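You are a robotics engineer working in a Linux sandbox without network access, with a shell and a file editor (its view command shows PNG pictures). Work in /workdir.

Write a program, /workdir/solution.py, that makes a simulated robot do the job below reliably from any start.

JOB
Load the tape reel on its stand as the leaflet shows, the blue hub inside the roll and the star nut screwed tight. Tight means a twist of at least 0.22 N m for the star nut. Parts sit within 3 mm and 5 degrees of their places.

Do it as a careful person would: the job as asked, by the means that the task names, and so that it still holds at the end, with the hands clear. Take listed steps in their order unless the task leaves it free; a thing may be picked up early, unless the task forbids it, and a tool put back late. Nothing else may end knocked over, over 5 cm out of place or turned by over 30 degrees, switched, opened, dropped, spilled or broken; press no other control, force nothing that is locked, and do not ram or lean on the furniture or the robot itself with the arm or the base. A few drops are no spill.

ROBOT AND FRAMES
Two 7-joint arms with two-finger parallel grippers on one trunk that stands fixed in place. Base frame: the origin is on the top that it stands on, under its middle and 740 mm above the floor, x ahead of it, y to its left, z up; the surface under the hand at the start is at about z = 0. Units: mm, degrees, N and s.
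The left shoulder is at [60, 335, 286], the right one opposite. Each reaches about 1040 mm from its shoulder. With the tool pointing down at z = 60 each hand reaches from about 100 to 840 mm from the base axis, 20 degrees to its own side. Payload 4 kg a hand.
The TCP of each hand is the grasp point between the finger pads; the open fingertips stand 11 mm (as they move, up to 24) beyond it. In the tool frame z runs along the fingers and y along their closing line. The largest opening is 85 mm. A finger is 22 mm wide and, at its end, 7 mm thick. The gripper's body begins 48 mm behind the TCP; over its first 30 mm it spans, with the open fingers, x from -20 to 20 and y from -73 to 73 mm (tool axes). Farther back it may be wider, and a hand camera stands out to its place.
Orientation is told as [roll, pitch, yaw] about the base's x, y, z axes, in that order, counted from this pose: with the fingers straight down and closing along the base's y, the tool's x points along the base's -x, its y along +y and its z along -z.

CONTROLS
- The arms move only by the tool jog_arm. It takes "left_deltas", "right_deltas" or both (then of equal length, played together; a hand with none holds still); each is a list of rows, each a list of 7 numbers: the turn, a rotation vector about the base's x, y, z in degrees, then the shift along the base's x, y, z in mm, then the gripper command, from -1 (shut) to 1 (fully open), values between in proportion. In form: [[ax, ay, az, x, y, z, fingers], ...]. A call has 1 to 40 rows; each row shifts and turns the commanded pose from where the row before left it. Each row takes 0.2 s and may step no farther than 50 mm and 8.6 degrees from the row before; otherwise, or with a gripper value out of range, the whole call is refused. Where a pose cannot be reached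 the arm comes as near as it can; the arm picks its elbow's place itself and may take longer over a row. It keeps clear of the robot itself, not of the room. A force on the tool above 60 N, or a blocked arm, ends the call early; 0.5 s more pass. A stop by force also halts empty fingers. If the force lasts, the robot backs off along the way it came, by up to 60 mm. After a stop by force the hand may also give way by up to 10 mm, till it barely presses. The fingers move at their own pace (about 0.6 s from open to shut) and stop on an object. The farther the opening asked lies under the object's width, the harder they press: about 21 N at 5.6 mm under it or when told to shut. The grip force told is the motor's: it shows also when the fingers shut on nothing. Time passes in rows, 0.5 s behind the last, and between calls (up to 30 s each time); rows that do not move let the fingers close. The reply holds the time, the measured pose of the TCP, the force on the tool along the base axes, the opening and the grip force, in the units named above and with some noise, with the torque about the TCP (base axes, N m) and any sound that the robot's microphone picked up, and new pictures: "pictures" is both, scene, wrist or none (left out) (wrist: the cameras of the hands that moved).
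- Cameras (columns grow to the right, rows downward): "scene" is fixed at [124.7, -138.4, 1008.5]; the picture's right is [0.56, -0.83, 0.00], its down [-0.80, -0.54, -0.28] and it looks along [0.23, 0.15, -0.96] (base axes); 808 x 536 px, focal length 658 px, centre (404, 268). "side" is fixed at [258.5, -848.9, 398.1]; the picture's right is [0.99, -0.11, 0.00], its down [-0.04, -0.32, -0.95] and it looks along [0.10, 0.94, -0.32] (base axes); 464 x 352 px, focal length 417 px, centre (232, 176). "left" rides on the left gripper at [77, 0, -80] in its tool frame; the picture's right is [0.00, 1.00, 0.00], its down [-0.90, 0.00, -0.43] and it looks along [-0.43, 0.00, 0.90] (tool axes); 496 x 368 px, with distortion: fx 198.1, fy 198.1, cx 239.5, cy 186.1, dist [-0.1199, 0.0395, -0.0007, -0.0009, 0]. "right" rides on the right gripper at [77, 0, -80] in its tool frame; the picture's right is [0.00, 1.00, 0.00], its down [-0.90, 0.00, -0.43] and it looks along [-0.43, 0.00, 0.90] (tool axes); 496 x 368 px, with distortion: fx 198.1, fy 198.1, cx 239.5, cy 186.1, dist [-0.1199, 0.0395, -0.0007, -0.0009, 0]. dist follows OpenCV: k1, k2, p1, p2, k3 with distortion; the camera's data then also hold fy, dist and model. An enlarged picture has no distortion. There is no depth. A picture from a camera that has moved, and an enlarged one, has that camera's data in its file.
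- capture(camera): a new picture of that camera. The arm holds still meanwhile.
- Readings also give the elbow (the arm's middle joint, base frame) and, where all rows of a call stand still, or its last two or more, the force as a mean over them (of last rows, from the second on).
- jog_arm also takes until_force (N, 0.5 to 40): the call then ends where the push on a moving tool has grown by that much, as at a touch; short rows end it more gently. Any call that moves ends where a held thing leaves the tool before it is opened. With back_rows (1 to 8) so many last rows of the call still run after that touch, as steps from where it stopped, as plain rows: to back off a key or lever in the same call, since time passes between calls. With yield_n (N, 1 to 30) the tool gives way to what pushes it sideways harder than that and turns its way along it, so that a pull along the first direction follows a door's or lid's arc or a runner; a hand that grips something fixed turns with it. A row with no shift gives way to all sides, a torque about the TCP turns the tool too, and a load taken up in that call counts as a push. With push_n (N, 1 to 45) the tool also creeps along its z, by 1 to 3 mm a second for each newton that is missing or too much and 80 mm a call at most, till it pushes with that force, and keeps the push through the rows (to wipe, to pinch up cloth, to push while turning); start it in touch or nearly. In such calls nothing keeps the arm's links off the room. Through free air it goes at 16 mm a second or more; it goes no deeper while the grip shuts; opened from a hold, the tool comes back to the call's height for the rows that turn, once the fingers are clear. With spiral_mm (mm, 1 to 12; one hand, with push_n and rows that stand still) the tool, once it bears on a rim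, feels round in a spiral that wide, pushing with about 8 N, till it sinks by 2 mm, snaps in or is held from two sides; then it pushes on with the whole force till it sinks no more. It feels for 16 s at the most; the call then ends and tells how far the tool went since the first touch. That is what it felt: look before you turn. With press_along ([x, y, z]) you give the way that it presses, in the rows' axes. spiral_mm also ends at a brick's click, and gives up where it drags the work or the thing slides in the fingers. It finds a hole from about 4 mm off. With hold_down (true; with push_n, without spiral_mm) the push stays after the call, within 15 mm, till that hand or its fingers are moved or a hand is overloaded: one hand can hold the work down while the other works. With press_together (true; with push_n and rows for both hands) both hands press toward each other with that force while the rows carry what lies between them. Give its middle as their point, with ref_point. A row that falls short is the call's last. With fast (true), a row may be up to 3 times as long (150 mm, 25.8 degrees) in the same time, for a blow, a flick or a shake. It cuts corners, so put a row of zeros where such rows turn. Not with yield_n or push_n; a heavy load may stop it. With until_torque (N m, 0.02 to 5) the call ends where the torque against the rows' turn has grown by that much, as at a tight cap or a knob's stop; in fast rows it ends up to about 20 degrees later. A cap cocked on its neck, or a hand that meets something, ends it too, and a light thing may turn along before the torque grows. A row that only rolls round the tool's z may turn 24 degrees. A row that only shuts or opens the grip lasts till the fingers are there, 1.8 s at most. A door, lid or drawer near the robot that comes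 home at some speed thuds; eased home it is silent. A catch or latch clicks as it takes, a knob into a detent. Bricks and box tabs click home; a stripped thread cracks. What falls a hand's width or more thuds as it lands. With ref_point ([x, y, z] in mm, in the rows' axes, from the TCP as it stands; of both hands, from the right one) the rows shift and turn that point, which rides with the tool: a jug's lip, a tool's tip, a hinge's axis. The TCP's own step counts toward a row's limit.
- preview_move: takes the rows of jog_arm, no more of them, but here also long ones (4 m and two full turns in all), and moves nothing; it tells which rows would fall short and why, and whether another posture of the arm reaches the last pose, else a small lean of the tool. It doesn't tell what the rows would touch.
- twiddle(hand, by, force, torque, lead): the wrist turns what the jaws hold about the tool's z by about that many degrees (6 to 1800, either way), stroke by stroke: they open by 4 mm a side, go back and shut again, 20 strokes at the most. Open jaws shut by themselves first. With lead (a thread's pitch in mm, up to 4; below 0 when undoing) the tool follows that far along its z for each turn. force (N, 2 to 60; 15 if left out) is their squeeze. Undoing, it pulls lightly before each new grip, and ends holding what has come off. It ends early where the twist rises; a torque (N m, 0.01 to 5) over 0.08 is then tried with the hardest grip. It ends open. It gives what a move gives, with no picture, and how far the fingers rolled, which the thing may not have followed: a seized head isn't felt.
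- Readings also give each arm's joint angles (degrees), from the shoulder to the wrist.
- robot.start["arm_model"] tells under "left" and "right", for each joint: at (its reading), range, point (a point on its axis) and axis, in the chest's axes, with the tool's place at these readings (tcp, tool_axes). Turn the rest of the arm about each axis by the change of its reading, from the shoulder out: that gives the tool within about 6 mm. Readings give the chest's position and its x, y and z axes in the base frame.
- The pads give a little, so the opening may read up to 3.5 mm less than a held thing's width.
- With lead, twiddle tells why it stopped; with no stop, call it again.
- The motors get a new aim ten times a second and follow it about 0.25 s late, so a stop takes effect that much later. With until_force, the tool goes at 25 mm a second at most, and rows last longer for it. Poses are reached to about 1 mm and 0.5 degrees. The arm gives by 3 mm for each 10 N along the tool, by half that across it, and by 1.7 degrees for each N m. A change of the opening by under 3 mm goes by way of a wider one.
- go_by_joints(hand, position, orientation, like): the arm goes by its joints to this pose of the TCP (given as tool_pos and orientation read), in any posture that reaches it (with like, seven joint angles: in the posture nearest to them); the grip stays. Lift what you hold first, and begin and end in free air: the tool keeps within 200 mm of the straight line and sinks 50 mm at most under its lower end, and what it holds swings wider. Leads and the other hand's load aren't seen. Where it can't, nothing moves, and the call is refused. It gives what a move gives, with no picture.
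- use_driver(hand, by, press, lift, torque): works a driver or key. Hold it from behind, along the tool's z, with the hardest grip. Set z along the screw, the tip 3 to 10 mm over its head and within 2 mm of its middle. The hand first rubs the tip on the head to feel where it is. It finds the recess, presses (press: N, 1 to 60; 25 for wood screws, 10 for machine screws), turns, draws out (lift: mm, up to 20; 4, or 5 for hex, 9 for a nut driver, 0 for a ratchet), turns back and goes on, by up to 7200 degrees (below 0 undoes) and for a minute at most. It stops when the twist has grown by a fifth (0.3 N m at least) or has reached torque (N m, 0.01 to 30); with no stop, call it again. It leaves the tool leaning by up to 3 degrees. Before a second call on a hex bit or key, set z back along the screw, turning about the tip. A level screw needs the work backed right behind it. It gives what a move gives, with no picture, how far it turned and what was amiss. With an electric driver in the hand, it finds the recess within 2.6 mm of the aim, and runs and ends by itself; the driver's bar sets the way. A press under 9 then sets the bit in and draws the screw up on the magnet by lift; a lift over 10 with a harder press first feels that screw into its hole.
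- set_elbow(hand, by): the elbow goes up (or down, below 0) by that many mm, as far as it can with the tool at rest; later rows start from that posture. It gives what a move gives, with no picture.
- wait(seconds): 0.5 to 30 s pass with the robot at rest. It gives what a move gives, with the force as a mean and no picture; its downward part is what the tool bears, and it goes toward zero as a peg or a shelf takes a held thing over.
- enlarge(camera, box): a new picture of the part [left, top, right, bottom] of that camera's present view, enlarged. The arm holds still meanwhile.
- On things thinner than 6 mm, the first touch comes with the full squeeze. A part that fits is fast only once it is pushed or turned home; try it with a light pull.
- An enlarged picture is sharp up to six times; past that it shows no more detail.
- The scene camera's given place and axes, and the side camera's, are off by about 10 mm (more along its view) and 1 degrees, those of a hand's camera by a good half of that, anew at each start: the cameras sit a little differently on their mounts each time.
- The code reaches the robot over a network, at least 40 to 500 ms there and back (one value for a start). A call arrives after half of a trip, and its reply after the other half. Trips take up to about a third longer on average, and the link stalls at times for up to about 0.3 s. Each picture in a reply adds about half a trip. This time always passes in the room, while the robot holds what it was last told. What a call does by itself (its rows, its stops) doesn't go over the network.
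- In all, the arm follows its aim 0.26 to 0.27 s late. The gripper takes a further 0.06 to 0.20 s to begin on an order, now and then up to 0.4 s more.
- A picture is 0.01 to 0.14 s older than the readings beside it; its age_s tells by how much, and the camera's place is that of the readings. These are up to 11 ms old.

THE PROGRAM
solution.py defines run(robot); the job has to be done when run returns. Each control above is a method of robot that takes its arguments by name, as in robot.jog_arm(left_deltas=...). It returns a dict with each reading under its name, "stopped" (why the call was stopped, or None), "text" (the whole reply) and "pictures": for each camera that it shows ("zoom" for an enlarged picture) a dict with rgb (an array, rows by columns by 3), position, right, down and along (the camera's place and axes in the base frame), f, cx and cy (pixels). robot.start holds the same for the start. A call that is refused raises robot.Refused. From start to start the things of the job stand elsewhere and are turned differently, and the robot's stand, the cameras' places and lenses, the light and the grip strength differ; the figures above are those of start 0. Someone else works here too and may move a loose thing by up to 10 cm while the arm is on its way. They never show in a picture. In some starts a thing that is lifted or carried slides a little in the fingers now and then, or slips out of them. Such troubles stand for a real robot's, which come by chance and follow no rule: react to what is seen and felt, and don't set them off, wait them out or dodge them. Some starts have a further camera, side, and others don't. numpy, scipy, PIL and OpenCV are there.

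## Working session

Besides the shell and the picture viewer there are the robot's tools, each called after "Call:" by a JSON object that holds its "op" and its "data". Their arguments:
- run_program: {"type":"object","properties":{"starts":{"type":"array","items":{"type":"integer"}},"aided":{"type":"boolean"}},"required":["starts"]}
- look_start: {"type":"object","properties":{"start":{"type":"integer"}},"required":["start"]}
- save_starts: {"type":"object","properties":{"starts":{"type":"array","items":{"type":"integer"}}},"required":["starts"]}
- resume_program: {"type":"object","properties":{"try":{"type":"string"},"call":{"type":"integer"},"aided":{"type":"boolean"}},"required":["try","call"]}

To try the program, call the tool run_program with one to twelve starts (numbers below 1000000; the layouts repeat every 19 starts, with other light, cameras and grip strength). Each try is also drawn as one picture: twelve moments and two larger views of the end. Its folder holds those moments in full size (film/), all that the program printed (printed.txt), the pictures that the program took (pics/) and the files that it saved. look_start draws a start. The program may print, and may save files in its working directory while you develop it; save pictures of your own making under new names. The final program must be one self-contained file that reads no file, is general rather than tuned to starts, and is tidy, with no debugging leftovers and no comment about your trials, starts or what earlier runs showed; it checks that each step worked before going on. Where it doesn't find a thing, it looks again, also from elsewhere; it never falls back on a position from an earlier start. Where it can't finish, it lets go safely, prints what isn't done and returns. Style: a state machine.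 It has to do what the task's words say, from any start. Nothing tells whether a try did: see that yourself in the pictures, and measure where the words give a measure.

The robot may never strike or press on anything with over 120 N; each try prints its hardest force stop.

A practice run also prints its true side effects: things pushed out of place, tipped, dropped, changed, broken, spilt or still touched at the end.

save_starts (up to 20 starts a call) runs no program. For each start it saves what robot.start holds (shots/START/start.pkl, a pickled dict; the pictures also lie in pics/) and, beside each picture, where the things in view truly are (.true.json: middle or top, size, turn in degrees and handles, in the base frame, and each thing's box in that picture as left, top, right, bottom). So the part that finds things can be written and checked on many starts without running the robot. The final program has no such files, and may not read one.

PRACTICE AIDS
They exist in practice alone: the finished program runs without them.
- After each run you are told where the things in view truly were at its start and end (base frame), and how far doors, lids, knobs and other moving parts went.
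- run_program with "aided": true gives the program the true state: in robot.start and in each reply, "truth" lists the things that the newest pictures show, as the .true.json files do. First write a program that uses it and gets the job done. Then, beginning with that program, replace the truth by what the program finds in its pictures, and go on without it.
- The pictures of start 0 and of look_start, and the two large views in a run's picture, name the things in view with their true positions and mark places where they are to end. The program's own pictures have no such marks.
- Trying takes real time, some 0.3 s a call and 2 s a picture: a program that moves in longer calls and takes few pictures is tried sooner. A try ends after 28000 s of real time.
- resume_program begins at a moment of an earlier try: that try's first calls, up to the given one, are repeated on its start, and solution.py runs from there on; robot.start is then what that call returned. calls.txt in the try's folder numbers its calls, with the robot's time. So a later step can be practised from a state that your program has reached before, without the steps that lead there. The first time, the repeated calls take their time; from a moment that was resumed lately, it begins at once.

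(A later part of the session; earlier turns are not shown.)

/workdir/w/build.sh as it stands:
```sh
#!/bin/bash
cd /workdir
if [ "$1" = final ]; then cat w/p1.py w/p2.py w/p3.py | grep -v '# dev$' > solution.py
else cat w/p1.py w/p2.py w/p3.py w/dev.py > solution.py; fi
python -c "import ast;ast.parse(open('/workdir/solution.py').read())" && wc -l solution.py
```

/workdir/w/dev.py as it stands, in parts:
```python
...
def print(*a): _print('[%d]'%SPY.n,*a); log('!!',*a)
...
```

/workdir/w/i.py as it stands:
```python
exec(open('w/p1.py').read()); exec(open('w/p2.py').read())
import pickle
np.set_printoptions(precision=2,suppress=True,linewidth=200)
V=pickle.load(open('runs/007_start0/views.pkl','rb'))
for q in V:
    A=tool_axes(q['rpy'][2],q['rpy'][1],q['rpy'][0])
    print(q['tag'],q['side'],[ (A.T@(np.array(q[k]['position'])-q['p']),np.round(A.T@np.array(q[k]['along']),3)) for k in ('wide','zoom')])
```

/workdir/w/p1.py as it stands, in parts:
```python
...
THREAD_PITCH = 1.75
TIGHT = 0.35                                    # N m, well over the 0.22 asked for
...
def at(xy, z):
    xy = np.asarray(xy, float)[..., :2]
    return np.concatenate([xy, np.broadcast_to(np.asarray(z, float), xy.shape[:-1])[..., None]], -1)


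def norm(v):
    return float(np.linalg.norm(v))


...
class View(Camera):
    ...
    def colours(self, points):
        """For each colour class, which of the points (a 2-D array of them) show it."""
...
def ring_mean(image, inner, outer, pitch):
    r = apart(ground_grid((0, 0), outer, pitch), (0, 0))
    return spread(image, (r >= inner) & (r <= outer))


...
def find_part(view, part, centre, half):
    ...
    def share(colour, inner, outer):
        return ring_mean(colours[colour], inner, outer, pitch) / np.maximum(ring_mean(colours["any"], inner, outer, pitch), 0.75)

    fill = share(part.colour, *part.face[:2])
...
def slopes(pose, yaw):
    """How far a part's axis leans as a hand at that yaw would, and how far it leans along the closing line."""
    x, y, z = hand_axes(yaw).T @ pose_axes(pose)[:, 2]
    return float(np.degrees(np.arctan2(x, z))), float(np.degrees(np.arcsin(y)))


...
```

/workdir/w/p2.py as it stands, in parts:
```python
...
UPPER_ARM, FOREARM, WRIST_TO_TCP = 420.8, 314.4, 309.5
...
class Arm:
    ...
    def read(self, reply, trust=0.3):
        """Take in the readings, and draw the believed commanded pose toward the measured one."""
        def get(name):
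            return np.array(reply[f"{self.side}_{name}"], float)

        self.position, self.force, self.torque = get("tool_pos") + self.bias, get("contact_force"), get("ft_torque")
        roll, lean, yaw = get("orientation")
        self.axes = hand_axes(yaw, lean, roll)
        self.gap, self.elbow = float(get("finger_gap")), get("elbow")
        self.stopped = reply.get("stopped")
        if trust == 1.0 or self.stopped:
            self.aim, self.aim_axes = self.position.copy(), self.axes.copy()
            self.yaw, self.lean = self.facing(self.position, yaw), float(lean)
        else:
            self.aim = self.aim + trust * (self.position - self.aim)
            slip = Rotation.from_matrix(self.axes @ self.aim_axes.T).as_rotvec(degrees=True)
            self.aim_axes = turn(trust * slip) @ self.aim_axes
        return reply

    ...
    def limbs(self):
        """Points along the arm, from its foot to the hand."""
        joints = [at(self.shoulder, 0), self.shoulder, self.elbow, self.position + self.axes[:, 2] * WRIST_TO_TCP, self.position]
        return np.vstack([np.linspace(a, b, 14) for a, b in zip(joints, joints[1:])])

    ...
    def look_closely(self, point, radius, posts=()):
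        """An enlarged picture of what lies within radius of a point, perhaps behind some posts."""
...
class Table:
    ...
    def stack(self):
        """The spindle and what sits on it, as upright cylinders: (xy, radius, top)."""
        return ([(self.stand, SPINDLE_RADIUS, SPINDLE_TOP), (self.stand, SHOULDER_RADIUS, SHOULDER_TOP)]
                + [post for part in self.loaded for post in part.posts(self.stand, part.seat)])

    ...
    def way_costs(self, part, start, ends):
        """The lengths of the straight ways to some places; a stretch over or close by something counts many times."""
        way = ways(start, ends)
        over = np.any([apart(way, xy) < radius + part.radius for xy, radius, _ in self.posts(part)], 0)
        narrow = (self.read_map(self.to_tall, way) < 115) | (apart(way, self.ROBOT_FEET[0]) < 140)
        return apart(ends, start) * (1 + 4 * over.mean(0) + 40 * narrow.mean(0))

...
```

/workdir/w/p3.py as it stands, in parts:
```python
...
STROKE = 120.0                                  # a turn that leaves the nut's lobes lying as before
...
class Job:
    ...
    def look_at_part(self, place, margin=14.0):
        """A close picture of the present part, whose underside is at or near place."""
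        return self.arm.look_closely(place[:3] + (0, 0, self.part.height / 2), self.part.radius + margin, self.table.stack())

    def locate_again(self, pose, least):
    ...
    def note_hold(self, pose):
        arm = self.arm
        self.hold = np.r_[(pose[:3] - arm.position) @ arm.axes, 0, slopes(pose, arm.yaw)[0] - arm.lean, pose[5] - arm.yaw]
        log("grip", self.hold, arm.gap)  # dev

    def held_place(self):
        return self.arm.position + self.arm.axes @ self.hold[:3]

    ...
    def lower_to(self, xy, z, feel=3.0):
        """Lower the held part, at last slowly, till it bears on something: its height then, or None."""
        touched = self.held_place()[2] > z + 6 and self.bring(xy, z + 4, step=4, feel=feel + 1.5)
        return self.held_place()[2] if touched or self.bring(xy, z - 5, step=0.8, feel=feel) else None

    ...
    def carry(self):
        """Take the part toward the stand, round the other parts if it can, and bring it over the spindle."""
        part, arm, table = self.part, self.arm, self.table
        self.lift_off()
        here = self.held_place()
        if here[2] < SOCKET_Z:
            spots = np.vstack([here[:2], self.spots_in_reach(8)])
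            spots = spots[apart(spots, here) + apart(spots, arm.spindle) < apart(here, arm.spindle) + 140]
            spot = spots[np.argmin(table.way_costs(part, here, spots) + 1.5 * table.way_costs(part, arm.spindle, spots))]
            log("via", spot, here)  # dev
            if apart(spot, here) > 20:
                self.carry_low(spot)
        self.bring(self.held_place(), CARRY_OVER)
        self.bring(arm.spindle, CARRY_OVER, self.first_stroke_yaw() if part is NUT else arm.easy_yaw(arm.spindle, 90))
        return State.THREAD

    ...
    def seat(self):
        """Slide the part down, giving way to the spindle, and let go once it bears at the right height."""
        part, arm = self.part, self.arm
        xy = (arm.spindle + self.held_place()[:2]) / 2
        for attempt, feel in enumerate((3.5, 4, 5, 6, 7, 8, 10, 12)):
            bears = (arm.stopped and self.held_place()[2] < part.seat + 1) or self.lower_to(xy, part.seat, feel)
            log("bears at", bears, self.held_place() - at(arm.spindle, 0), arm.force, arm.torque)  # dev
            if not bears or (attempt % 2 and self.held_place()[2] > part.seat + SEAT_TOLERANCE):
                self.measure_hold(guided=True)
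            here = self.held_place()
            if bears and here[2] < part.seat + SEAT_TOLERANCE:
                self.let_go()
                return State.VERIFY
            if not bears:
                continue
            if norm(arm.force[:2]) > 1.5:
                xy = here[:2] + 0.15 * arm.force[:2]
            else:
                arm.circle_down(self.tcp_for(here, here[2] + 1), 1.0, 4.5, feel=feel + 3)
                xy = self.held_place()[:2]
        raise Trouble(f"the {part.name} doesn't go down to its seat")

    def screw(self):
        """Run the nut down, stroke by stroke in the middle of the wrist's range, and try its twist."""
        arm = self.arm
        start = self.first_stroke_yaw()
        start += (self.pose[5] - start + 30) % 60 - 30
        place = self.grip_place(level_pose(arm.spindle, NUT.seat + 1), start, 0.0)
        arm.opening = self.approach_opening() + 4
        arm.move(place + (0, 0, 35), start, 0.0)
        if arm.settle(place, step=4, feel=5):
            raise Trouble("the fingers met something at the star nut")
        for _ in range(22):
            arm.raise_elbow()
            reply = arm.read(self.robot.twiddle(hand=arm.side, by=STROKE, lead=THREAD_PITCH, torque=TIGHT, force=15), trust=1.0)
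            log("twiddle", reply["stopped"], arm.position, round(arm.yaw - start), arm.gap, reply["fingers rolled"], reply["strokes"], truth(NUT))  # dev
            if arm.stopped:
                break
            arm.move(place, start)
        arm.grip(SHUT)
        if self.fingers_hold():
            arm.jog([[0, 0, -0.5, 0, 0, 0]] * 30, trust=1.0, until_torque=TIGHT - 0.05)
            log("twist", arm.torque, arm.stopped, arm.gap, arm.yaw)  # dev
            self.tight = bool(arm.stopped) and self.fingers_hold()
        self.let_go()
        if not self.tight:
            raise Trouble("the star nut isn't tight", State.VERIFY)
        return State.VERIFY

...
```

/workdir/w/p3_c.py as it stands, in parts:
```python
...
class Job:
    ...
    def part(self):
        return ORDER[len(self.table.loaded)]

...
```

```bash
cd /workdir; python - <<'E'
def sub(fn,pairs):
    s=open(fn).read()
    for a,b in pairs:
        assert s.count(a)==1,(fn,a,s.count(a))
        s=s.replace(a,b)
    open(fn,'w').write(s)
sub('w/p1.py',[("""        return ring_mean(colours[colour], inner, outer, pitch) / np.maximum(ring_mean(colours["any"], inner, outer, pitch), 0.75)
""","""        seen = ring_mean(colours["any"], inner, outer, pitch)
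        return ring_mean(colours[colour], inner, outer, pitch) / np.maximum(seen, 0.75)
""")])
sub('w/p2.py',[("""        joints = [at(self.shoulder, 0), self.shoulder, self.elbow, self.position + self.axes[:, 2] * WRIST_TO_TCP, self.position]
""","""        wrist = self.position + self.axes[:, 2] * WRIST_TO_TCP
        joints = [at(self.shoulder, 0), self.shoulder, self.elbow, wrist, self.position]
"""),
("""        self.position, self.force, self.torque = get("tool_pos") + self.bias, get("contact_force"), get("ft_torque")
""","""        self.position, self.force = get("tool_pos") + self.bias, get("contact_force")
        self.torque, self.reply = get("ft_torque"), reply  # dev
""")])
sub('w/p3.py',[("""        return self.arm.look_closely(place[:3] + (0, 0, self.part.height / 2), self.part.radius + margin, self.table.stack())
""","""        middle = place[:3] + (0, 0, self.part.height / 2)
        return self.arm.look_closely(middle, self.part.radius + margin, self.table.stack())
"""),
("""        arm = self.arm
        self.hold = np.r_[(pose[:3] - arm.position) @ arm.axes, 0, slopes(pose, arm.yaw)[0] - arm.lean, pose[5] - arm.yaw]
""","""        arm = self.arm
        tilt = slopes(pose, arm.yaw)[0] - arm.lean
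        self.hold = np.r_[(pose[:3] - arm.position) @ arm.axes, 0, tilt, pose[5] - arm.yaw]
"""),
("""            spot = spots[np.argmin(table.way_costs(part, here, spots) + 1.5 * table.way_costs(part, arm.spindle, spots))]
""","""            costs = table.way_costs(part, here, spots) + 1.5 * table.way_costs(part, arm.spindle, spots)
            spot = spots[costs.argmin()]
"""),
("""            reply = arm.read(self.robot.twiddle(hand=arm.side, by=STROKE, lead=THREAD_PITCH, torque=TIGHT, force=15), trust=1.0)
""","""            reply = self.robot.twiddle(hand=arm.side, by=STROKE, lead=THREAD_PITCH, torque=TIGHT, force=15)
            arm.read(reply, trust=1.0)
""")])
E
w/build.sh final; awk 'length>120{print FILENAME":"FNR": "length}' solution.py; sed -n 845,1130p solution.py
```

```text
1469 solution.py
        fine = self.read_map(ring_mean(np.float32(self.bare), 0, part.radius + 15, self.PITCH), spots) > 0.7
        fine &= (self.read_map(self.to_tall, spots) > part.radius + 45) & (apart(spots, self.stand) < 400)
        fine &= self.read_map(cv2.dilate(np.uint8(self.bare), np.ones((5, 5))), spots) > 0
        fine &= apart(spots, self.ROBOT_FEET[0]) > 170
        for xy, radius, _ in self.posts(part):
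            fine &= apart(spots, xy) > radius + part.radius + room
        return spots[fine]


# ---------------------------------------------------------------------- the job

CARRY_OVER = SPINDLE_TOP + 9                    # height of a part's underside over the stand
SEAT_TOLERANCE = 5.0
HOLD_NOISE = 2.2                                # how much two sightings of an unchanged hold may differ
PROBES = np.array([(0, 0), (0, 0), (2, 0), (-2, 0), (0, 1.5), (0, -1.5)])    # along the hand's x and y
STROKE = 120.0                                  # a turn that leaves the nut's lobes lying as before
SIGHT_LINE = np.linspace(CAMERA_PLACE, (0, 0, -20), 8)
TIPPING = (-48.0, 63.0)                         # the hand's first and last lean in turning a part over
TIPPING_LANE = np.array([(x, y, max(abs(x) - 130, 0) / 2)       # the underside of the hand and wrist meanwhile
                         for x in range(-320, 381, 35) for y in (-60, 0, 60)])


class State(Enum):
    SURVEY = auto()
    FIND = auto()
    GRASP = auto()
    SET_DOWN = auto()
    TURN_OVER = auto()
    CARRY = auto()
    THREAD = auto()
    SEAT = auto()
    SCREW = auto()
    VERIFY = auto()
    RECOVER = auto()
    FINISH = auto()
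    DONE = auto()


class Job:
    """The state machine: each state is a method that returns the next state."""

    SETBACKS_PER_PART = 12

    def __init__(self, robot):
        self.robot = robot
        self.arms = [Arm(robot, "left"), Arm(robot, "right")]
        self.arm = None                 # the arm at work; the other one is parked
        self.table = Table()
        self.scene_shift = np.zeros(3)  # from the fixed camera's given place to its true one
        self.part = ORDER[0]            # the present part, as it looks the way it lies
        self.pose = None                # of the present part, where it lies
        self.hold = None                # of the present part in the hand's frame, while it is held
        self.tight = False
        self.setbacks = 0
        self.grips = []                 # the arm and yaw of each grip tried on the present part
        self.cramped = None             # the arm that last found no room to turn a part over

    def run(self):
        state = State.SURVEY
        while state is not State.DONE:
            if self.setbacks > self.SETBACKS_PER_PART:
                state = State.FINISH
            try:
                state = getattr(self, state.name.lower())()
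            except (Trouble, self.robot.Refused) as trouble:
                print(f"{state.name.lower()}: {trouble}")
                self.setbacks += 1
                state = State.DONE if state is State.FINISH else getattr(trouble, "resume", None) or State.RECOVER
        missing = [part.name for part in ORDER if part not in self.table.loaded]
        print("Not done: " + ", ".join(missing) if missing else "The reel is loaded and the star nut is tight.")

    # ---- arms

    def other(self, arm):
        return self.arms[arm is self.arms[0]]

    def parking(self, arm):
        y = 0.0 if self.table.stand is None else self.table.stand[1]
        return np.array([255, arm.sign * max(320, arm.sign * y + 265), PARK_Z])

    def park(self, arm):
        place = self.parking(arm)
        if norm(arm.position - place) > 10:
            if arm is self.arm:
                self.over_stand(TRAVEL_Z)
            arm.to_height(PARK_Z)
            arm.swing_to(place, arm.heading(place) + 180)
        if arm is self.arm:
            self.arm = None

    def use(self, arm):
        if arm is not self.arm:
            if self.arm:
                self.park(self.arm)
            self.arm = arm
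            self.over_stand(TRAVEL_Z)

    def over_stand(self, z, yaw=None):
        """Bring the empty hand upright over the stand."""
        arm, stand = self.arm, self.table.stand
        if arm.aim[2] < LOOK_Z - 5:
            arm.to_height(LOOK_Z)
        if arm.aim[2] < z and apart(arm.aim, stand) > 60:
            arm.move(at(stand, arm.aim[2]), arm.easy_yaw(stand), 0.0)
        arm.move(at(stand, z), arm.easy_yaw(stand) if yaw is None else yaw, 0.0)
        arm.raise_elbow()

    def plan(self, pose):
        """The arm, yaw and lean with which the hand best gets at the present part."""
        part, table, choices = self.part, self.table, []
        points = hand_points(self.approach_opening())
        for arm in self.arms:
            middle = arm.heading(pose) + 180
            first = middle - 120 + ((pose[5] - middle) % 60 if part is NUT else 0)
            for yaw in np.arange(first, middle + 121, 60 if part is NUT else 5):
                along, across = slopes(pose, yaw)
                lean = arm.best_lean(pose, yaw, along)
                if lean is not None:
                    place, axes = self.grip_place(pose, yaw, lean), hand_axes(yaw, lean)
                    blind = min(clearance(place + SIGHT_LINE @ axes.T, post) for post in table.stack()) < 12
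                    tried = sum(arm is other and abs(yaw - before) < 25 for other, before in self.grips[1:])
                    cost = (table.crowding(place + points @ axes.T, part)
                            + (2.0 if part is ROLL else 0.6) * abs(lean - along) + across ** 2 / 2
                            + abs(yaw - middle) / 40 + 6 * blind + 3 * (arm is not self.arm) + 4 * tried
                            + 50 * (arm is self.cramped and part not in ORDER)
                            + 100 * (not self.clear_of_other_hand(arm, pose)))
                    choices.append((cost, arm, yaw, lean))
        if not choices:
            raise Trouble(f"the {part.name} is out of reach")
        return min(choices, key=lambda choice: choice[0])[1:]

    def clear_of_other_hand(self, arm, places):
        return apart(places, self.parking(self.other(arm))) > 265

    def approach_opening(self):
        return min(self.part.width + (-17 if self.part is ROLL else 17), OPEN)

    def grip_place(self, pose, yaw, lean):
        """The TCP for gripping the present part; fingers that lean against it meet it near their lower corner."""
        lean -= slopes(pose, yaw)[0]
        axes, tips = hand_axes(yaw, lean), fingertips(self.part.width)
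        along = 0.0 if self.part is ROLL else np.interp(lean, (-48, -25, 25, 48), (-11, -8, 8, 11))
        corner = axes @ (11 * np.sign(lean), 0, -tips)
        return pose[:3] + turn((*pose[3:5], 0)) @ at(-axes @ (along, 0, -tips), self.part.tip - corner[2])

    def look_at_part(self, place, margin=14.0):
        """A close picture of the present part, whose underside is at or near place."""
        middle = place[:3] + (0, 0, self.part.height / 2)
        return self.arm.look_closely(middle, self.part.radius + margin, self.table.stack())

    def locate_again(self, pose, least):
        """The present part's pose from where the hand is now, or None if it no longer lies near pose."""
        view = self.look_at_part(pose)
        if in_sight(view, self.part, pose) < 0.4:
            return pose
        pose, share = locate(view, self.part, pose)
        return pose if share > least else None

    def close_on(self, pose, yaw, lean):
        """From just over the present part, bring the fingers down round it and grip."""
        part, arm, place = self.part, self.arm, self.grip_place(pose, yaw, lean)
        arm.move(at(place, arm.aim[2]), yaw, lean)
        if arm.move(place + (0, 0, 3), step=4, feel=4) or arm.settle(place, 0.8, 0.8, step=1.5, feel=4):
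            if arm.position[2] > place[2] + 1:
                raise Trouble(f"the fingers met something at the {part.name}")
        arm.grip(part.width if part is ROLL else SHUT)
        if not self.fingers_hold():
            raise Trouble(f"the fingers didn't get the {part.name}")

    # ---- the held part

    def note_hold(self, pose):
        arm = self.arm
        tilt = slopes(pose, arm.yaw)[0] - arm.lean
        self.hold = np.r_[(pose[:3] - arm.position) @ arm.axes, 0, tilt, pose[5] - arm.yaw]

    def held_place(self):
        return self.arm.position + self.arm.axes @ self.hold[:3]

    def tcp_for(self, xy, z, yaw=None):
        """The TCP that puts the held part, level, at a place."""
        return at(xy, z) - hand_axes(self.arm.yaw if yaw is None else yaw, -self.hold[4]) @ self.hold[:3]

    def bring(self, xy, z, yaw=None, **options):
        touched = self.arm.move(self.tcp_for(xy, z, yaw), yaw, -self.hold[4], **options)
        if not self.fingers_hold():
            raise Trouble(f"the {self.part.name} is no longer between the fingers")
        return touched

    def fingers_hold(self):
        return abs(self.arm.gap - self.part.width) < 6.5

    def hand_from_part(self):
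        """Points of the hand, with the fingers opened again, told from the held part when that is level."""
        opening = max(self.approach_opening(), self.part.width)
        return (hand_points(opening) - self.hold[:3]) @ hand_axes(self.arm.yaw, -self.hold[4]).T

    def measure_hold(self, guided=False):
        """See how the part lies in the fingers now: it may have slid, or also turned unless it is guided."""
        part, view = self.part, self.look_at_part(self.held_place(), 16).from_hand()
        slides = np.arange(-14, 11, 1.0)
        hold, share = match_outline(view, part, self.hold, (0, 0, slides, 0, 0, 0), (0, 1, 5, 0, 0, 0))
        if not guided:
            changes = (np.arange(-14, 15, 2), 0, slides[::3], 0, np.arange(-30, 31, 6), 0)
            turned = match_outline(view, part, self.hold, changes, (8, 1, 6, 1, 15, 5 * (part in STARS)))
            if turned[1] > share + 0.15:
                hold, share = turned
        if share < 0.55 and not guided:
            raise Trouble(f"the {part.name} isn't seen in the fingers")
        if share >= 0.55 and norm((hold - self.hold)[:5]) > HOLD_NOISE:
            self.hold = hold

    def lift_off(self):
        """Take the held part gently from the stand, if it is on, at or partly under what is there."""
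        part, arm, here = self.part, self.arm, self.held_place()
        overlap = self.table.stack_radius() + part.radius + 8 - apart(here, arm.spindle)
        if overlap <= 0 or here[2] > CARRY_OVER - 2:
            return
        if GREY in self.table.loaded and here[2] + part.radius * np.sin(np.radians(abs(arm.lean + self.hold[4]))) < 25:
            arm.to_height(arm.aim[2] + 4, step=2, feel=5)
            arm.move(arm.aim + at(overlap * unit(azimuth(here[:2] - arm.spindle)), 0), step=5, feel=5)
        elif arm.to_height(arm.aim[2] + CARRY_OVER - here[2], step=4, feel=15) and self.fingers_hold():
            self.let_go()
            raise Trouble(f"the {part.name} sticks on the stand", State.VERIFY)

    def carry_low(self, xy):
        """Take the held part to a place, no higher than the things on the way ask for."""
        here = self.held_place()
        z = max(self.table.height_over(self.part, here, xy, self.hand_from_part()), here[2])
        if abs(self.arm.lean + self.hold[4]) > 2:
            self.arm.to_height(self.arm.aim[2] + z - here[2])
        self.bring(here, z)
        self.bring(xy, z)

    def spots_in_reach(self, room):
        """Free spots to which the arm can take the held part without passing out of its reach."""
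        arm, spots = self.arm, self.table.free_spots(self.part, room)
        within = arm.reaches(ways(self.held_place(), spots), arm.yaw, -self.hold[4])
        return spots[within[-1] & np.all(within[1:] >= within[:-1], 0) & self.clear_of_other_hand(arm, spots)]

    def nearest_spots(self, room, near, far):
        """The spots in reach that lie between two distances from the shoulder, the easiest to get to first."""
        spots = self.spots_in_reach(room)
        spots = spots[(apart(spots, self.arm.shoulder) > near) & (apart(spots, self.arm.shoulder) < far)]
        return spots[np.argsort(self.table.way_costs(self.part, self.held_place(), spots))]

    def tipping_place(self):
        """A spot and a yaw at which the hand has room to lean far to either side of the arm."""
        arm, spots = self.arm, self.nearest_spots(30, 340, 600)
        for spot in spots[spots[:, 0] > 90]:
            for yaw in arm.heading(spot) + np.array([90, 270, 70, 110, 250, 290]):
                lane = at(spot, 0) + TIPPING_LANE @ hand_axes(yaw).T
                if all(arm.reaches(spot, yaw, lean) for lean in TIPPING) and self.table.crowding(lane, self.part) < 5:
                    return spot, yaw
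        self.cramped = arm
        raise Trouble(f"the {arm.side} arm has no room to turn the {self.part.name} over")

    def lower_to(self, xy, z, feel=3.0):
        """Lower the held part, at last slowly, till it bears on something: its height then, or None."""
        touched = self.held_place()[2] > z + 6 and self.bring(xy, z + 4, step=4, feel=feel + 1.5)
        return self.held_place()[2] if touched or self.bring(xy, z - 5, step=0.8, feel=feel) else None

    def let_go(self):
        if self.hold is not None:
            self.table.places[self.part] = self.held_place()[:2]
        self.hold = None
        self.arm.grip(self.approach_opening())
        if self.arm.to_height(self.arm.aim[2] + 25, step=5, feel=8):
            raise Trouble("the fingers caught on something")
        self.arm.to_height(max(LOOK_Z, self.arm.aim[2]))
        self.arm.grip(OPEN)

    def first_stroke_yaw(self):
        return self.arm.heading(self.arm.spindle) + 180 + STROKE / 2

    def start_thread(self):
        """Turn the nut on without letting go of it, and tell by a light pull whether the thread took."""
        arm, start = self.arm, self.arm.yaw
        arm.jog([[0, 0, -STROKE / 15, 0, 0, 0]] * 15, trust=1.0, push_n=4, until_torque=0.25)
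        if arm.stopped:
            arm.move(arm.aim, start + 10)
            return False
        height = arm.position[2]
        arm.to_height(arm.aim[2] + 6, step=0.5, feel=8)
        return arm.position[2] < height + 1.5 and self.fingers_hold()
```

```bash
cd /workdir; for i in 1 2 3; do cp w/p$i.py w/p${i}_d.py; done; w/build.sh
```

```text
1561 solution.py
```

Call:
{"op": "run_program", "data": {"starts": [52,53,54,55,56,57,58,59,60,61,62,63]}}

```text
start 52: the program ran to its end; ended at 709 s after 307 calls; force stops 0; side effects: none; picture: runs/029_start52/film.png
truly, at the start (base frame, mm): cork brake ring middle [186.0, 198.0, 5.0], turned 155.0 degrees; grey flange middle [253.0, 439.0, 8.0], turned 0.0 degrees; fresh tape roll middle [451.0, 232.0, 10.0], turned 8.0 degrees; blue core hub middle [399.0, 95.0, 17.0], turned -131.0 degrees; white flange middle [370.0, -172.0, 8.0], turned 26.0 degrees; thrust collar middle [408.0, 425.0, 6.0], turned -138.0 degrees; star nut middle [143.0, 30.0, 11.0], turned 102.0 degrees; leaflet middle [648.0, 248.0, 133.0], turned -95.0 degrees
truly, at the end (base frame, mm): cork brake ring middle [332.0, 190.0, 35.0], turned 152.0 degrees; grey flange middle [332.0, 190.0, 48.0], turned 3.0 degrees; fresh tape roll middle [332.0, 190.0, 53.0], turned 8.0 degrees; blue core hub middle [332.0, 190.0, 60.0], turned -130.0 degrees; white flange middle [333.0, 190.0, 71.0], turned 22.0 degrees; thrust collar middle [332.0, 190.0, 85.0], turned -137.0 degrees; star nut middle [332.0, 190.0, 101.0], turned -170.0 degrees
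[307] The reel is loaded and the star nut is tight.

start 53: the program ran to its end; ended at 690 s after 309 calls; force stops 0; side effects: none; picture: runs/029_start53/film.png
truly, at the start (base frame, mm): cork brake ring middle [450.0, -151.0, 5.0], turned -176.0 degrees; grey flange middle [190.0, -134.0, 8.0], turned 158.0 degrees; fresh tape roll middle [212.0, 83.0, 10.0], turned 128.0 degrees; blue core hub middle [614.0, -2.0, 17.0], turned -86.0 degrees; white flange middle [790.0, -65.0, 8.0], turned -72.0 degrees; thrust collar middle [408.0, 129.0, 6.0], turned 166.0 degrees; star nut middle [693.0, 140.0, 11.0], turned -142.0 degrees; leaflet middle [576.0, 305.0, 133.0], turned 6.0 degrees
truly, at the end (base frame, mm): cork brake ring middle [460.0, -18.0, 35.0], turned -177.0 degrees; grey flange middle [460.0, -18.0, 48.0], turned 161.0 degrees; fresh tape roll middle [460.0, -18.0, 53.0], turned 128.0 degrees; blue core hub middle [460.0, -18.0, 60.0], turned -86.0 degrees; white flange middle [461.0, -18.0, 71.0], turned -77.0 degrees; thrust collar middle [460.0, -18.0, 85.0], turned 166.0 degrees; star nut middle [460.0, -18.0, 101.0], turned -125.0 degrees; leaflet middle [576.0, 305.0, 133.0], turned 6.0 degrees
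[309] The reel is loaded and the star nut is tight.

start 54: the program ran to its end; ended at 687 s after 301 calls; force stops 0; side effects: none; picture: runs/029_start54/film.png
truly, at the start (base frame, mm): cork brake ring middle [442.0, 119.0, 5.0], turned -22.0 degrees; grey flange middle [310.0, -177.0, 8.0], turned -15.0 degrees; fresh tape roll middle [316.0, 25.0, 10.0], turned -12.0 degrees; blue core hub middle [604.0, -35.0, 17.0], turned 61.0 degrees; white flange middle [763.0, 183.0, 8.0], turned -100.0 degrees; thrust collar middle [508.0, -101.0, 6.0], turned 176.0 degrees; star nut middle [705.0, -184.0, 11.0], turned -25.0 degrees; leaflet middle [423.0, 300.0, 133.0], turned 8.0 degrees
truly, at the end (base frame, mm): cork brake ring middle [460.0, -18.0, 35.0], turned -22.0 degrees; grey flange middle [460.0, -18.0, 48.0], turned -15.0 degrees; fresh tape roll middle [460.0, -18.0, 53.0], turned -12.0 degrees; blue core hub middle [460.0, -18.0, 60.0], turned 62.0 degrees; white flange middle [460.0, -19.0, 71.0], turned -100.0 degrees; thrust collar middle [460.0, -18.0, 85.0], turned 175.0 degrees; star nut middle [460.0, -18.0, 101.0], turned 5.0 degrees; leaflet middle [423.0, 300.0, 133.0], turned 8.0 degrees
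[301] The reel is loaded and the star nut is tight.

start 55: the program ran to its end; ended at 725 s after 333 calls; force stops 0; side effects: none; picture: runs/029_start55/film.png
truly, at the start (base frame, mm): cork brake ring middle [318.0, -87.0, 5.0], turned 130.0 degrees; grey flange middle [139.0, -11.0, 8.0], turned -96.0 degrees; fresh tape roll middle [386.0, 86.0, 10.0], turned 167.0 degrees; blue core hub middle [503.0, -165.0, 17.0], turned 77.0 degrees; white flange middle [825.0, -5.0, 8.0], turned -17.0 degrees; thrust collar middle [604.0, -129.0, 6.0], turned 21.0 degrees; star nut middle [695.0, 50.0, 11.0], turned 23.0 degrees; leaflet middle [515.0, 308.0, 133.0], turned -2.0 degrees
truly, at the end (base frame, mm): cork brake ring middle [460.0, -18.0, 35.0], turned 130.0 degrees; grey flange middle [460.0, -18.0, 48.0], turned -96.0 degrees; fresh tape roll middle [460.0, -18.0, 53.0], turned 167.0 degrees; blue core hub middle [460.0, -18.0, 60.0], turned 77.0 degrees; white flange middle [459.0, -18.0, 71.0], turned -17.0 degrees; thrust collar middle [460.0, -18.0, 85.0], turned 21.0 degrees; star nut middle [460.0, -18.0, 101.0], turned 56.0 degrees; leaflet middle [515.0, 308.0, 133.0], turned -2.0 degrees
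[333] The reel is loaded and the star nut is tight.

start 56: the program ran to its end; ended at 775 s after 358 calls; force stops 0; side effects: none; picture: runs/029_start56/film.png
truly, at the start (base frame, mm): cork brake ring middle [567.0, 118.0, 5.0], turned 15.0 degrees; grey flange middle [887.0, 31.0, 8.0], turned 118.0 degrees; fresh tape roll middle [600.0, -91.0, 10.0], turned 178.0 degrees; blue core hub middle [696.0, 27.0, 17.0], turned 171.0 degrees; white flange middle [245.0, 64.0, 8.0], turned -38.0 degrees; thrust collar middle [320.0, -105.0, 6.0], turned 115.0 degrees; star nut middle [475.0, 197.0, 11.0], turned -25.0 degrees; leaflet middle [453.0, -281.0, 133.0], turned -179.0 degrees
truly, at the end (base frame, mm): cork brake ring middle [540.0, 18.0, 35.0], turned 6.0 degrees; grey flange middle [540.0, 18.0, 48.0], turned 117.0 degrees; fresh tape roll middle [540.0, 18.0, 53.0], turned 179.0 degrees; blue core hub middle [540.0, 18.0, 60.0], turned 171.0 degrees; white flange middle [539.0, 18.0, 71.0], turned -38.0 degrees; thrust collar middle [540.0, 18.0, 85.0], turned 115.0 degrees; star nut middle [540.0, 18.0, 101.0], turned 4.0 degrees; leaflet middle [453.0, -281.0, 133.0], turned -179.0 degrees
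[121] seat: the grey flange doesn't go down to its seat
[358] The reel is loaded and the star nut is tight.

start 57: the program ran to its end; ended at 690 s after 302 calls; force stops 0; side effects: none; picture: runs/029_start57/film.png
truly, at the start (base frame, mm): cork brake ring middle [434.0, 265.0, 5.0], turned 2.0 degrees; grey flange middle [141.0, 116.0, 8.0], turned 73.0 degrees; fresh tape roll middle [445.0, 114.0, 10.0], turned 163.0 degrees; blue core hub middle [428.0, -29.0, 17.0], turned -91.0 degrees; white flange middle [331.0, -289.0, 8.0], turned -20.0 degrees; thrust collar middle [220.0, -46.0, 6.0], turned 100.0 degrees; star nut middle [485.0, -113.0, 11.0], turned -89.0 degrees; leaflet middle [658.0, -108.0, 133.0], turned -87.0 degrees
truly, at the end (base frame, mm): cork brake ring middle [332.0, -110.0, 35.0], turned 2.0 degrees; grey flange middle [332.0, -110.0, 48.0], turned 72.0 degrees; fresh tape roll middle [332.0, -110.0, 53.0], turned 162.0 degrees; blue core hub middle [332.0, -110.0, 60.0], turned -91.0 degrees; white flange middle [332.0, -109.0, 71.0], turned -20.0 degrees; thrust collar middle [332.0, -110.0, 85.0], turned 100.0 degrees; star nut middle [332.0, -110.0, 101.0], turned -44.0 degrees
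[102] grasp: the tape roll is no longer where it was
[302] The reel is loaded and the star nut is tight.

start 58: the program ran to its end; ended at 747 s after 316 calls; force stops 0; side effects: none; picture: runs/029_start58/film.png
truly, at the start (base frame, mm): cork brake ring middle [305.0, 64.0, 5.0], turned 22.0 degrees; grey flange middle [462.0, 529.0, 8.0], turned -108.0 degrees; fresh tape roll middle [370.0, 344.0, 10.0], turned -115.0 degrees; blue core hub middle [209.0, 383.0, 17.0], turned -179.0 degrees; white flange middle [155.0, -130.0, 8.0], turned -103.0 degrees; thrust collar middle [399.0, 52.0, 6.0], turned 32.0 degrees; star nut middle [362.0, -36.0, 11.0], turned -64.0 degrees; leaflet middle [649.0, 177.0, 133.0], turned -87.0 degrees
truly, at the end (base frame, mm): cork brake ring middle [332.0, 190.0, 35.0], turned 21.0 degrees; grey flange middle [332.0, 190.0, 48.0], turned -109.0 degrees; fresh tape roll middle [332.0, 190.0, 53.0], turned -115.0 degrees; blue core hub middle [332.0, 190.0, 60.0], turned -178.0 degrees; white flange middle [331.0, 190.0, 71.0], turned -100.0 degrees; thrust collar middle [332.0, 190.0, 85.0], turned 32.0 degrees; star nut middle [332.0, 190.0, 101.0], turned -18.0 degrees
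[120] grasp: the blue hub is no longer where it was
[316] The reel is loaded and the star nut is tight.

start 59: the program ran to its end; ended at 754 s after 334 calls; force stops 0; side effects: none; picture: runs/029_start59/film.png
truly, at the start (base frame, mm): cork brake ring middle [311.0, -79.0, 5.0], turned -166.0 degrees; grey flange middle [165.0, -100.0, 8.0], turned 161.0 degrees; fresh tape roll middle [234.0, 86.0, 10.0], turned 157.0 degrees; blue core hub middle [694.0, 107.0, 17.0], turned 117.0 degrees; white flange middle [813.0, -134.0, 8.0], turned 177.0 degrees; thrust collar middle [634.0, -31.0, 6.0], turned -51.0 degrees; star nut middle [410.0, 76.0, 11.0], turned 49.0 degrees; leaflet middle [455.0, 311.0, 133.0], turned 5.0 degrees
truly, at the end (base frame, mm): cork brake ring middle [460.0, -18.0, 35.0], turned -166.0 degrees; grey flange middle [460.0, -18.0, 48.0], turned 161.0 degrees; fresh tape roll middle [460.0, -18.0, 53.0], turned 157.0 degrees; blue core hub middle [460.0, -18.0, 60.0], turned 117.0 degrees; white flange middle [461.0, -18.0, 71.0], turned 177.0 degrees; thrust collar middle [460.0, -18.0, 85.0], turned -51.0 degrees; star nut middle [460.0, -18.0, 101.0], turned 13.0 degrees; leaflet middle [455.0, 311.0, 133.0], turned 5.0 degrees
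[334] The reel is loaded and the star nut is tight.

start 60: the program ran to its end; ended at 708 s after 332 calls; force stops 0; side effects: none; picture: runs/029_start60/film.png
truly, at the start (base frame, mm): cork brake ring middle [430.0, 130.0, 5.0], turned -133.0 degrees; grey flange middle [248.0, 307.0, 8.0], turned -81.0 degrees; fresh tape roll middle [448.0, 277.0, 10.0], turned -73.0 degrees; blue core hub middle [205.0, -13.0, 17.0], turned -1.0 degrees; white flange middle [296.0, -269.0, 8.0], turned -111.0 degrees; thrust collar middle [210.0, 133.0, 6.0], turned 38.0 degrees; star nut middle [469.0, -86.0, 11.0], turned 3.0 degrees; leaflet middle [659.0, 33.0, 133.0], turned -86.0 degrees
truly, at the end (base frame, mm): cork brake ring middle [332.0, 90.0, 35.0], turned -128.0 degrees; grey flange middle [332.0, 90.0, 48.0], turned -81.0 degrees; fresh tape roll middle [332.0, 90.0, 53.0], turned -73.0 degrees; blue core hub middle [332.0, 90.0, 60.0], turned -3.0 degrees; white flange middle [331.0, 90.0, 71.0], turned -112.0 degrees; thrust collar middle [332.0, 90.0, 85.0], turned 38.0 degrees; star nut middle [332.0, 90.0, 101.0], turned 51.0 degrees
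[42] grasp: the cork ring is no longer where it was
[332] The reel is loaded and the star nut is tight.

start 61: the program ran to its end; ended at 679 s after 313 calls; force stops 0; side effects: none; picture: runs/029_start61/film.png
truly, at the start (base frame, mm): cork brake ring middle [276.0, 242.0, 5.0], turned 146.0 degrees; grey flange middle [361.0, 388.0, 8.0], turned -94.0 degrees; fresh tape roll middle [410.0, 229.0, 10.0], turned -91.0 degrees; blue core hub middle [186.0, 89.0, 17.0], turned -152.0 degrees; white flange middle [574.0, -203.0, 8.0], turned 132.0 degrees; thrust collar middle [445.0, -48.0, 6.0], turned 104.0 degrees; star nut middle [414.0, 62.0, 11.0], turned -19.0 degrees; leaflet middle [632.0, 155.0, 133.0], turned -81.0 degrees
truly, at the end (base frame, mm): cork brake ring middle [332.0, 90.0, 35.0], turned 144.0 degrees; grey flange middle [332.0, 90.0, 48.0], turned -94.0 degrees; fresh tape roll middle [332.0, 90.0, 53.0], turned -92.0 degrees; blue core hub middle [332.0, 90.0, 60.0], turned -153.0 degrees; white flange middle [332.0, 90.0, 71.0], turned 132.0 degrees; thrust collar middle [332.0, 90.0, 85.0], turned 104.0 degrees; star nut middle [332.0, 90.0, 101.0], turned 94.0 degrees
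[131] grasp: the blue hub is no longer where it was
[313] The reel is loaded and the star nut is tight.

start 62: the program ran to its end; ended at 700 s after 301 calls; force stops 0; side effects: none; picture: runs/029_start62/film.png
truly, at the start (base frame, mm): cork brake ring middle [421.0, 99.0, 5.0], turned -20.0 degrees; grey flange middle [241.0, -217.0, 8.0], turned 22.0 degrees; fresh tape roll middle [312.0, 98.0, 10.0], turned -174.0 degrees; blue core hub middle [529.0, -209.0, 17.0], turned 30.0 degrees; white flange middle [756.0, 171.0, 8.0], turned 175.0 degrees; thrust collar middle [568.0, -48.0, 6.0], turned -49.0 degrees; star nut middle [596.0, 49.0, 11.0], turned -105.0 degrees; leaflet middle [408.0, 313.0, 133.0], turned -5.0 degrees
truly, at the end (base frame, mm): cork brake ring middle [460.0, -18.0, 35.0], turned -21.0 degrees; grey flange middle [460.0, -18.0, 48.0], turned 21.0 degrees; fresh tape roll middle [460.0, -18.0, 53.0], turned -174.0 degrees; blue core hub middle [460.0, -18.0, 60.0], turned 30.0 degrees; white flange middle [460.0, -19.0, 71.0], turned 175.0 degrees; thrust collar middle [460.0, -18.0, 85.0], turned -50.0 degrees; star nut middle [460.0, -18.0, 101.0], turned -123.0 degrees; leaflet middle [408.0, 313.0, 133.0], turned -5.0 degrees
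[301] The reel is loaded and the star nut is tight.

start 63: the program ran to its end; ended at 661 s after 289 calls; force stops 0; side effects: none; picture: runs/029_start63/film.png
truly, at the start (base frame, mm): cork brake ring middle [434.0, -139.0, 5.0], turned 36.0 degrees; grey flange middle [191.0, -7.0, 8.0], turned -40.0 degrees; fresh tape roll middle [426.0, 118.0, 10.0], turned -179.0 degrees; blue core hub middle [680.0, -102.0, 17.0], turned -106.0 degrees; white flange middle [732.0, 70.0, 8.0], turned -104.0 degrees; thrust collar middle [560.0, 83.0, 6.0], turned 33.0 degrees; star nut middle [517.0, -150.0, 11.0], turned 145.0 degrees; leaflet middle [435.0, 317.0, 133.0], turned -4.0 degrees
truly, at the end (base frame, mm): cork brake ring middle [460.0, -18.0, 35.0], turned 35.0 degrees; grey flange middle [460.0, -18.0, 48.0], turned -39.0 degrees; fresh tape roll middle [461.0, -18.0, 53.0], turned -179.0 degrees; blue core hub middle [460.0, -18.0, 60.0], turned -106.0 degrees; white flange middle [460.0, -18.0, 71.0], turned -104.0 degrees; thrust collar middle [460.0, -18.0, 85.0], turned 33.0 degrees; star nut middle [460.0, -18.0, 101.0], turned 180.0 degrees; leaflet middle [435.0, 317.0, 133.0], turned -4.0 degrees
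[289] The reel is loaded and the star nut is tight.
```

```bash
cd /workdir; grep -v "twiddle\|^left\|^right\|^chest" runs/029_start56/log.txt | awk '/== FIND grey/{f=1} /== FIND tape/{f=0} f' | cut -c1-200; grep -h calibrated runs/029_start56/log.txt
```

```text
[61 142s] == FIND grey flange
[61 142s] plan [24.0, 'left', 159.6, 40.0]
[64 146s] found [887.72  31.06   0.     0.     0.     0.  ] 0.9 [] [0.9]
[64 146s] == GRASP grey flange
[64 146s] plan [24.0, 'left', 160.0, 40.0]
[68 153s] again [887.18  30.49   0.     0.     0.     0.  ] 0.76 []
[76 161s] again [887.38  30.61   0.     0.     0.     0.  ] 0.87 []
[76 161s] grip [  13.2    -0.57  -28.31    0.    -40.   -159.96] 29.2
[76 161s] == SET_DOWN grey flange
[76 161s] spot [700. 150.]
[80 170s] stop stopped in row 9 (left hand): touch [691.82 153.26  30.29] [-0.3 -0.5  0. ] [ 0.05 -0.04  0.05] 29.2
[80 170s] set down at 0.11320812442925998
[84 176s] == FIND grey flange
[84 176s] plan [0.0, 'left', 164.1, 0.0]
[87 179s] found [699.47 150.81   0.     0.     0.     0.  ] 0.99 [] [0.99]
[87 179s] == GRASP grey flange
[87 179s] plan [0.0, 'left', 164.1, 0.0]
[91 187s] again [699.44 150.68   0.     0.     0.     0.  ] 1.0 []
[96 192s] again [699.12 150.63   0.     0.     0.     0.  ] 0.98 []
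[96 192s] grip [   0.27   -0.4   -28.89    0.      0.   -164.1 ] 29.4
[96 192s] == CARRY grey flange
[96 192s] via [660. 140.] [699.12 150.63   0.  ]
[100 199s] == THREAD grey flange
[101 199s] hold sunk [0.   0.1  0.01 0.   0.   0.  ] 0.83 [] [540.1   17.46 111.6 ]
[101 199s]    turned [-0.41  0.25  0.35  0.48 -0.03  0.  ] 0.9
[104 202s] at entry [-0.01 -0.71  3.9 ]
[105 205s] stop stopped in row 12 (left hand): touch [539.42  16.86 127.79] [1.4 1.8 1. ] [ 0.03 -0.11 -0.02] 29.4
[105 205s] mouth [-0.83 -0.13 -1.6 ]
[106 212s] circled None [ 0.02 -0.29 -5.2 ] [-1.4  2.7  0.1]
[107 213s] == SEAT grey flange
[108 215s] stop stopped in row 4 (left hand): touch [540.22  16.86 116.59] [ 1.2  3.2 -0.2] [ 0.06 -0.06 -0.02] 29.4
[108 215s] bears at 87.69980922623749 [-0.08 -0.11 87.7 ] [ 1.2  3.2 -0.2] [ 0.06 -0.06 -0.02]
[109 216s] stop stopped in row 3 (left hand): touch [540.42  16.76 116.49] [-0.2  4.   0.1] [ 0.13 -0.03 -0.06] 29.4
[109 216s] bears at 87.60250262839857 [ 0.05 -0.09 87.6 ] [-0.2  4.   0.1] [ 0.13 -0.03 -0.06]
[110 216s] hold sunk [ 0.    0.21 -0.04  0.    0.    0.  ] 0.9 [] [540.26  17.38  87.6 ]
[111 217s] stop stopped in row 3 (left hand): touch [540.62  16.86 116.59] [-0.7  3.5  0.8] [0.09 0.03 0.02] 29.4
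[111 217s] bears at 87.6993417955394 [ 0.2  -0.18 87.7 ] [-0.7  3.5  0.8] [0.09 0.03 0.02]
[112 218s] stop stopped in row 3 (left hand): touch [540.42  16.96 116.59] [-0.2  2.  -0.6] [ 0.02  0.   -0.01] 29.4
[112 218s] bears at 87.69825910203424 [ 0.03 -0.15 87.7 ] [-0.2  2.  -0.6] [ 0.02  0.   -0.01]
[113 218s] hold sunk [ 0.    0.12 -0.    0.    0.    0.  ] 0.89 [] [540.24  17.32  87.7 ]
[114 220s] stop stopped in row 3 (left hand): touch [540.62  17.06 116.59] [-2.4  0.2  1.2] [ 0.05  0.01 -0.01] 29.4
[114 220s] bears at 87.69825910203424 [ 0.23 -0.05 87.7 ] [-2.4  0.2  1.2] [ 0.05  0.01 -0.01]
[116 226s] bears at None [ 0.07  0.1  40.  ] [-0.4  2.9  7. ] [0.1  0.05 0.02]
[117 226s] hold sunk [ 0.    0.35 -0.08  0.    0.    0.  ] 0.43 [] [540.28  17.57  40.  ]
[118 227s] bears at None [ 0.02  0.11 40.  ] [-4.1  5.3 10.8] [ 0.07  0.06 -0.03]
[119 227s] hold sunk [ 0.    0.29 -0.06  0.    0.    0.  ] 0.4 [] [540.23  17.58  40.  ]
[120 228s] bears at None [ 0.02  0.11 39.9 ] [-4.5  5.9 12.2] [ 0.08  0.1  -0.01]
[121 228s] hold sunk [ 0.    0.32 -0.08  0.    0.    0.  ] 0.42 [] [540.23  17.58  39.9 ]
[121 228s] !! seat: the grey flange doesn't go down to its seat
[121 228s] == RECOVER grey flange
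[121 228s] == SET_DOWN grey flange
[122 233s] spot [380. -10.]
[126 244s] stop stopped in row 5 (left hand): touch [380.52 -10.24  28.89] [-0.5  1.  -0.3] [ 0.    0.05 -0.02] 29.4
[126 244s] set down at 0.0
[130 250s] == FIND grey flange
[130 250s] plan [0.0, 'left', 133.1, 0.0]
[133 252s] found [380.61 -10.52   0.     0.     0.     0.  ] 1.0 [] [1.0]
[133 252s] == GRASP grey flange
[133 252s] plan [0.0, 'left', 133.0, 0.0]
[137 261s] again [380.75 -10.26   0.     0.     0.     0.  ] 0.99 []
[142 266s] again [380.37 -10.59   0.     0.     0.     0.  ] 0.93 []
[142 266s] grip [  -0.5     0.07  -29.29    0.      0.   -133.02] 28.8
[142 266s] == CARRY grey flange
[142 266s] via [380.37 -10.59] [380.37 -10.59   0.  ]
[144 271s] == THREAD grey flange
[145 271s] hold sunk [ 0.   -0.16  0.17  0.    0.    0.  ] 0.87 [] [540.61  15.07 109.6 ]
[145 271s]    turned [-0.12 -0.2   0.25  0.38 -0.21  0.  ] 0.91
[146 273s] at entry [-0.1  -0.29  3.1 ]
[147 276s] == SEAT grey flange
[148 278s] stop stopped in row 4 (left hand): touch [540.42  17.86 116.99] [-0.9 -1.  -0.3] [0.   0.04 0.01] 28.8
[148 278s] bears at 87.70117486377902 [ 0.46 -0.13 87.7 ] [-0.9 -1.  -0.3] [0.   0.04 0.01]
[151 290s] stop stopped in row 10 (left hand): touch [539.72  17.86  69.59] [ 0.  -0.9  1.2] [-0.04  0.03  0.02] 28.8
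[151 290s] bears at 40.298202195966 [-0.19  0.12 40.3 ] [ 0.  -0.9  1.2] [-0.04  0.03  0.02]
[155 295s] == VERIFY grey flange
[157 296s] verify [-0.22 -0.15  0.    0.    0.    0.  ] 0.99 []
[19 47s] calibrated right [ 5.13 -3.18 -8.35 -0.4  -0.15 -0.21] [540.29  17.26   0.09] 0.14 [ 0.25 -0.73  0.15] [0.1  0.12 0.25]
[34 80s] calibrated left [ 9.86 -6.05 -3.71 -0.7  -0.23 -0.07] [540.21  17.47  -0.19] 0.1 [ 0.22 -0.64  0.29] [0.16 0.14 0.14]
```

```bash
cd /workdir; python - <<'E'
import glob,re,collections
H=collections.defaultdict(collections.Counter); long=[]
for d in sorted(glob.glob('runs/02[2369]_start*')):
    L=open(d+'/log.txt').read().split('\n'); cur=None
    for l in L:
        m=re.search(r'== (\w+) (.*)',l)
        if m:
            if cur: H[cur[0]][len(cur[1])]+=1; (len(cur[1])>2) and long.append((d,cur))
            cur=(m.group(2),[]) if m.group(1)=='SEAT' else None
        elif cur and 'bears at' in l:
            m=re.search(r'bears at (\S+) \[(.*?)\] \[(.*?)\]',l); p=[float(x) for x in m.group(2).split()]; f=[float(x) for x in m.group(3).split()]
            cur[1].append((m.group(1)[:4],p[2],round((f[0]**2+f[1]**2)**.5,1),f[2]))
for k,v in H.items(): print(k,sorted(v.items()))
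for x in long: print(x)
E
```

```text
cork ring [(1, 22), (2, 21), (3, 2), (4, 1)]
grey flange [(1, 37), (2, 7), (3, 1), (8, 1)]
tape roll [(1, 48)]
blue hub [(1, 42), (2, 3), (3, 1)]
white flange [(1, 46)]
thrust collar [(1, 41), (2, 3), (3, 1), (4, 1)]
('runs/022_start28', ('cork ring', [('88.0', 88.06, 2.9, 0.4), ('88.1', 88.16, 2.2, 0.0), ('88.0', 88.01, 3.6, 0.1), ('30.3', 30.3, 3.2, 0.7)]))
('runs/022_start32', ('cork ring', [('87.3', 87.3, 2.8, -0.1), ('70.0', 70.0, 1.3, -0.1), ('29.6', 29.66, 0.4, 0.1)]))
('runs/022_start33', ('thrust collar', [('87.2', 87.24, 0.9, -0.4), ('87.6', 87.65, 3.6, 1.4), ('87.3', 87.32, 1.4, -0.7), ('78.7', 78.72, 3.5, 1.0)]))
('runs/023_start34', ('blue hub', [('73.5', 73.57, 1.8, -0.1), ('73.3', 73.37, 0.6, -0.4), ('42.7', 42.75, 2.2, 0.2)]))
('runs/023_start37', ('thrust collar', [('88.6', 88.6, 2.4, 1.4), ('88.7', 88.7, 0.9, 1.1), ('79.7', 79.74, 1.3, 0.5)]))
('runs/026_start0', ('cork ring', [('88.1', 88.1, 1.0, 0.9), ('71.1', 71.1, 1.7, -0.2), ('30.0', 30.0, 0.6, -0.1)]))
('runs/029_start54', ('grey flange', [('87.6', 87.7, 1.7, 0.5), ('87.3', 87.4, 0.9, -0.4), ('40.1', 40.1, 0.8, 0.7)]))
('runs/029_start56', ('grey flange', [('87.6', 87.7, 3.4, -0.2), ('87.6', 87.6, 4.0, 0.1), ('87.6', 87.7, 3.6, 0.8), ('87.6', 87.7, 2.0, -0.6), ('87.6', 87.7, 2.4, 1.2), ('None', 40.0, 2.9, 7.0), ('None', 40.0, 6.7, 10.8), ('None', 39.9, 7.4, 12.2)]))
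```

```bash
cd /workdir; python - <<'E'
def sub(fn,pairs):
    s=open(fn).read()
    for a,b in pairs:
        assert s.count(a)==1,(fn,a,s.count(a))
        s=s.replace(a,b)
    open(fn,'w').write(s)
sub('w/p3.py',[("""            bears = (arm.stopped and self.held_place()[2] < part.seat + 1) or self.lower_to(xy, part.seat, feel)
""","""            arrived = arm.stopped and self.held_place()[2] < part.seat + 1
            bears = arrived or self.lower_to(xy, part.seat, feel) or arm.force[2] > 4
"""),
("""            if norm(arm.force[:2]) > 1.5:
""","""            if norm(arm.force[:2]) > 1.5 and attempt % 2 == 0:
""")])
E
w/build.sh
```

```text
1562 solution.py
```

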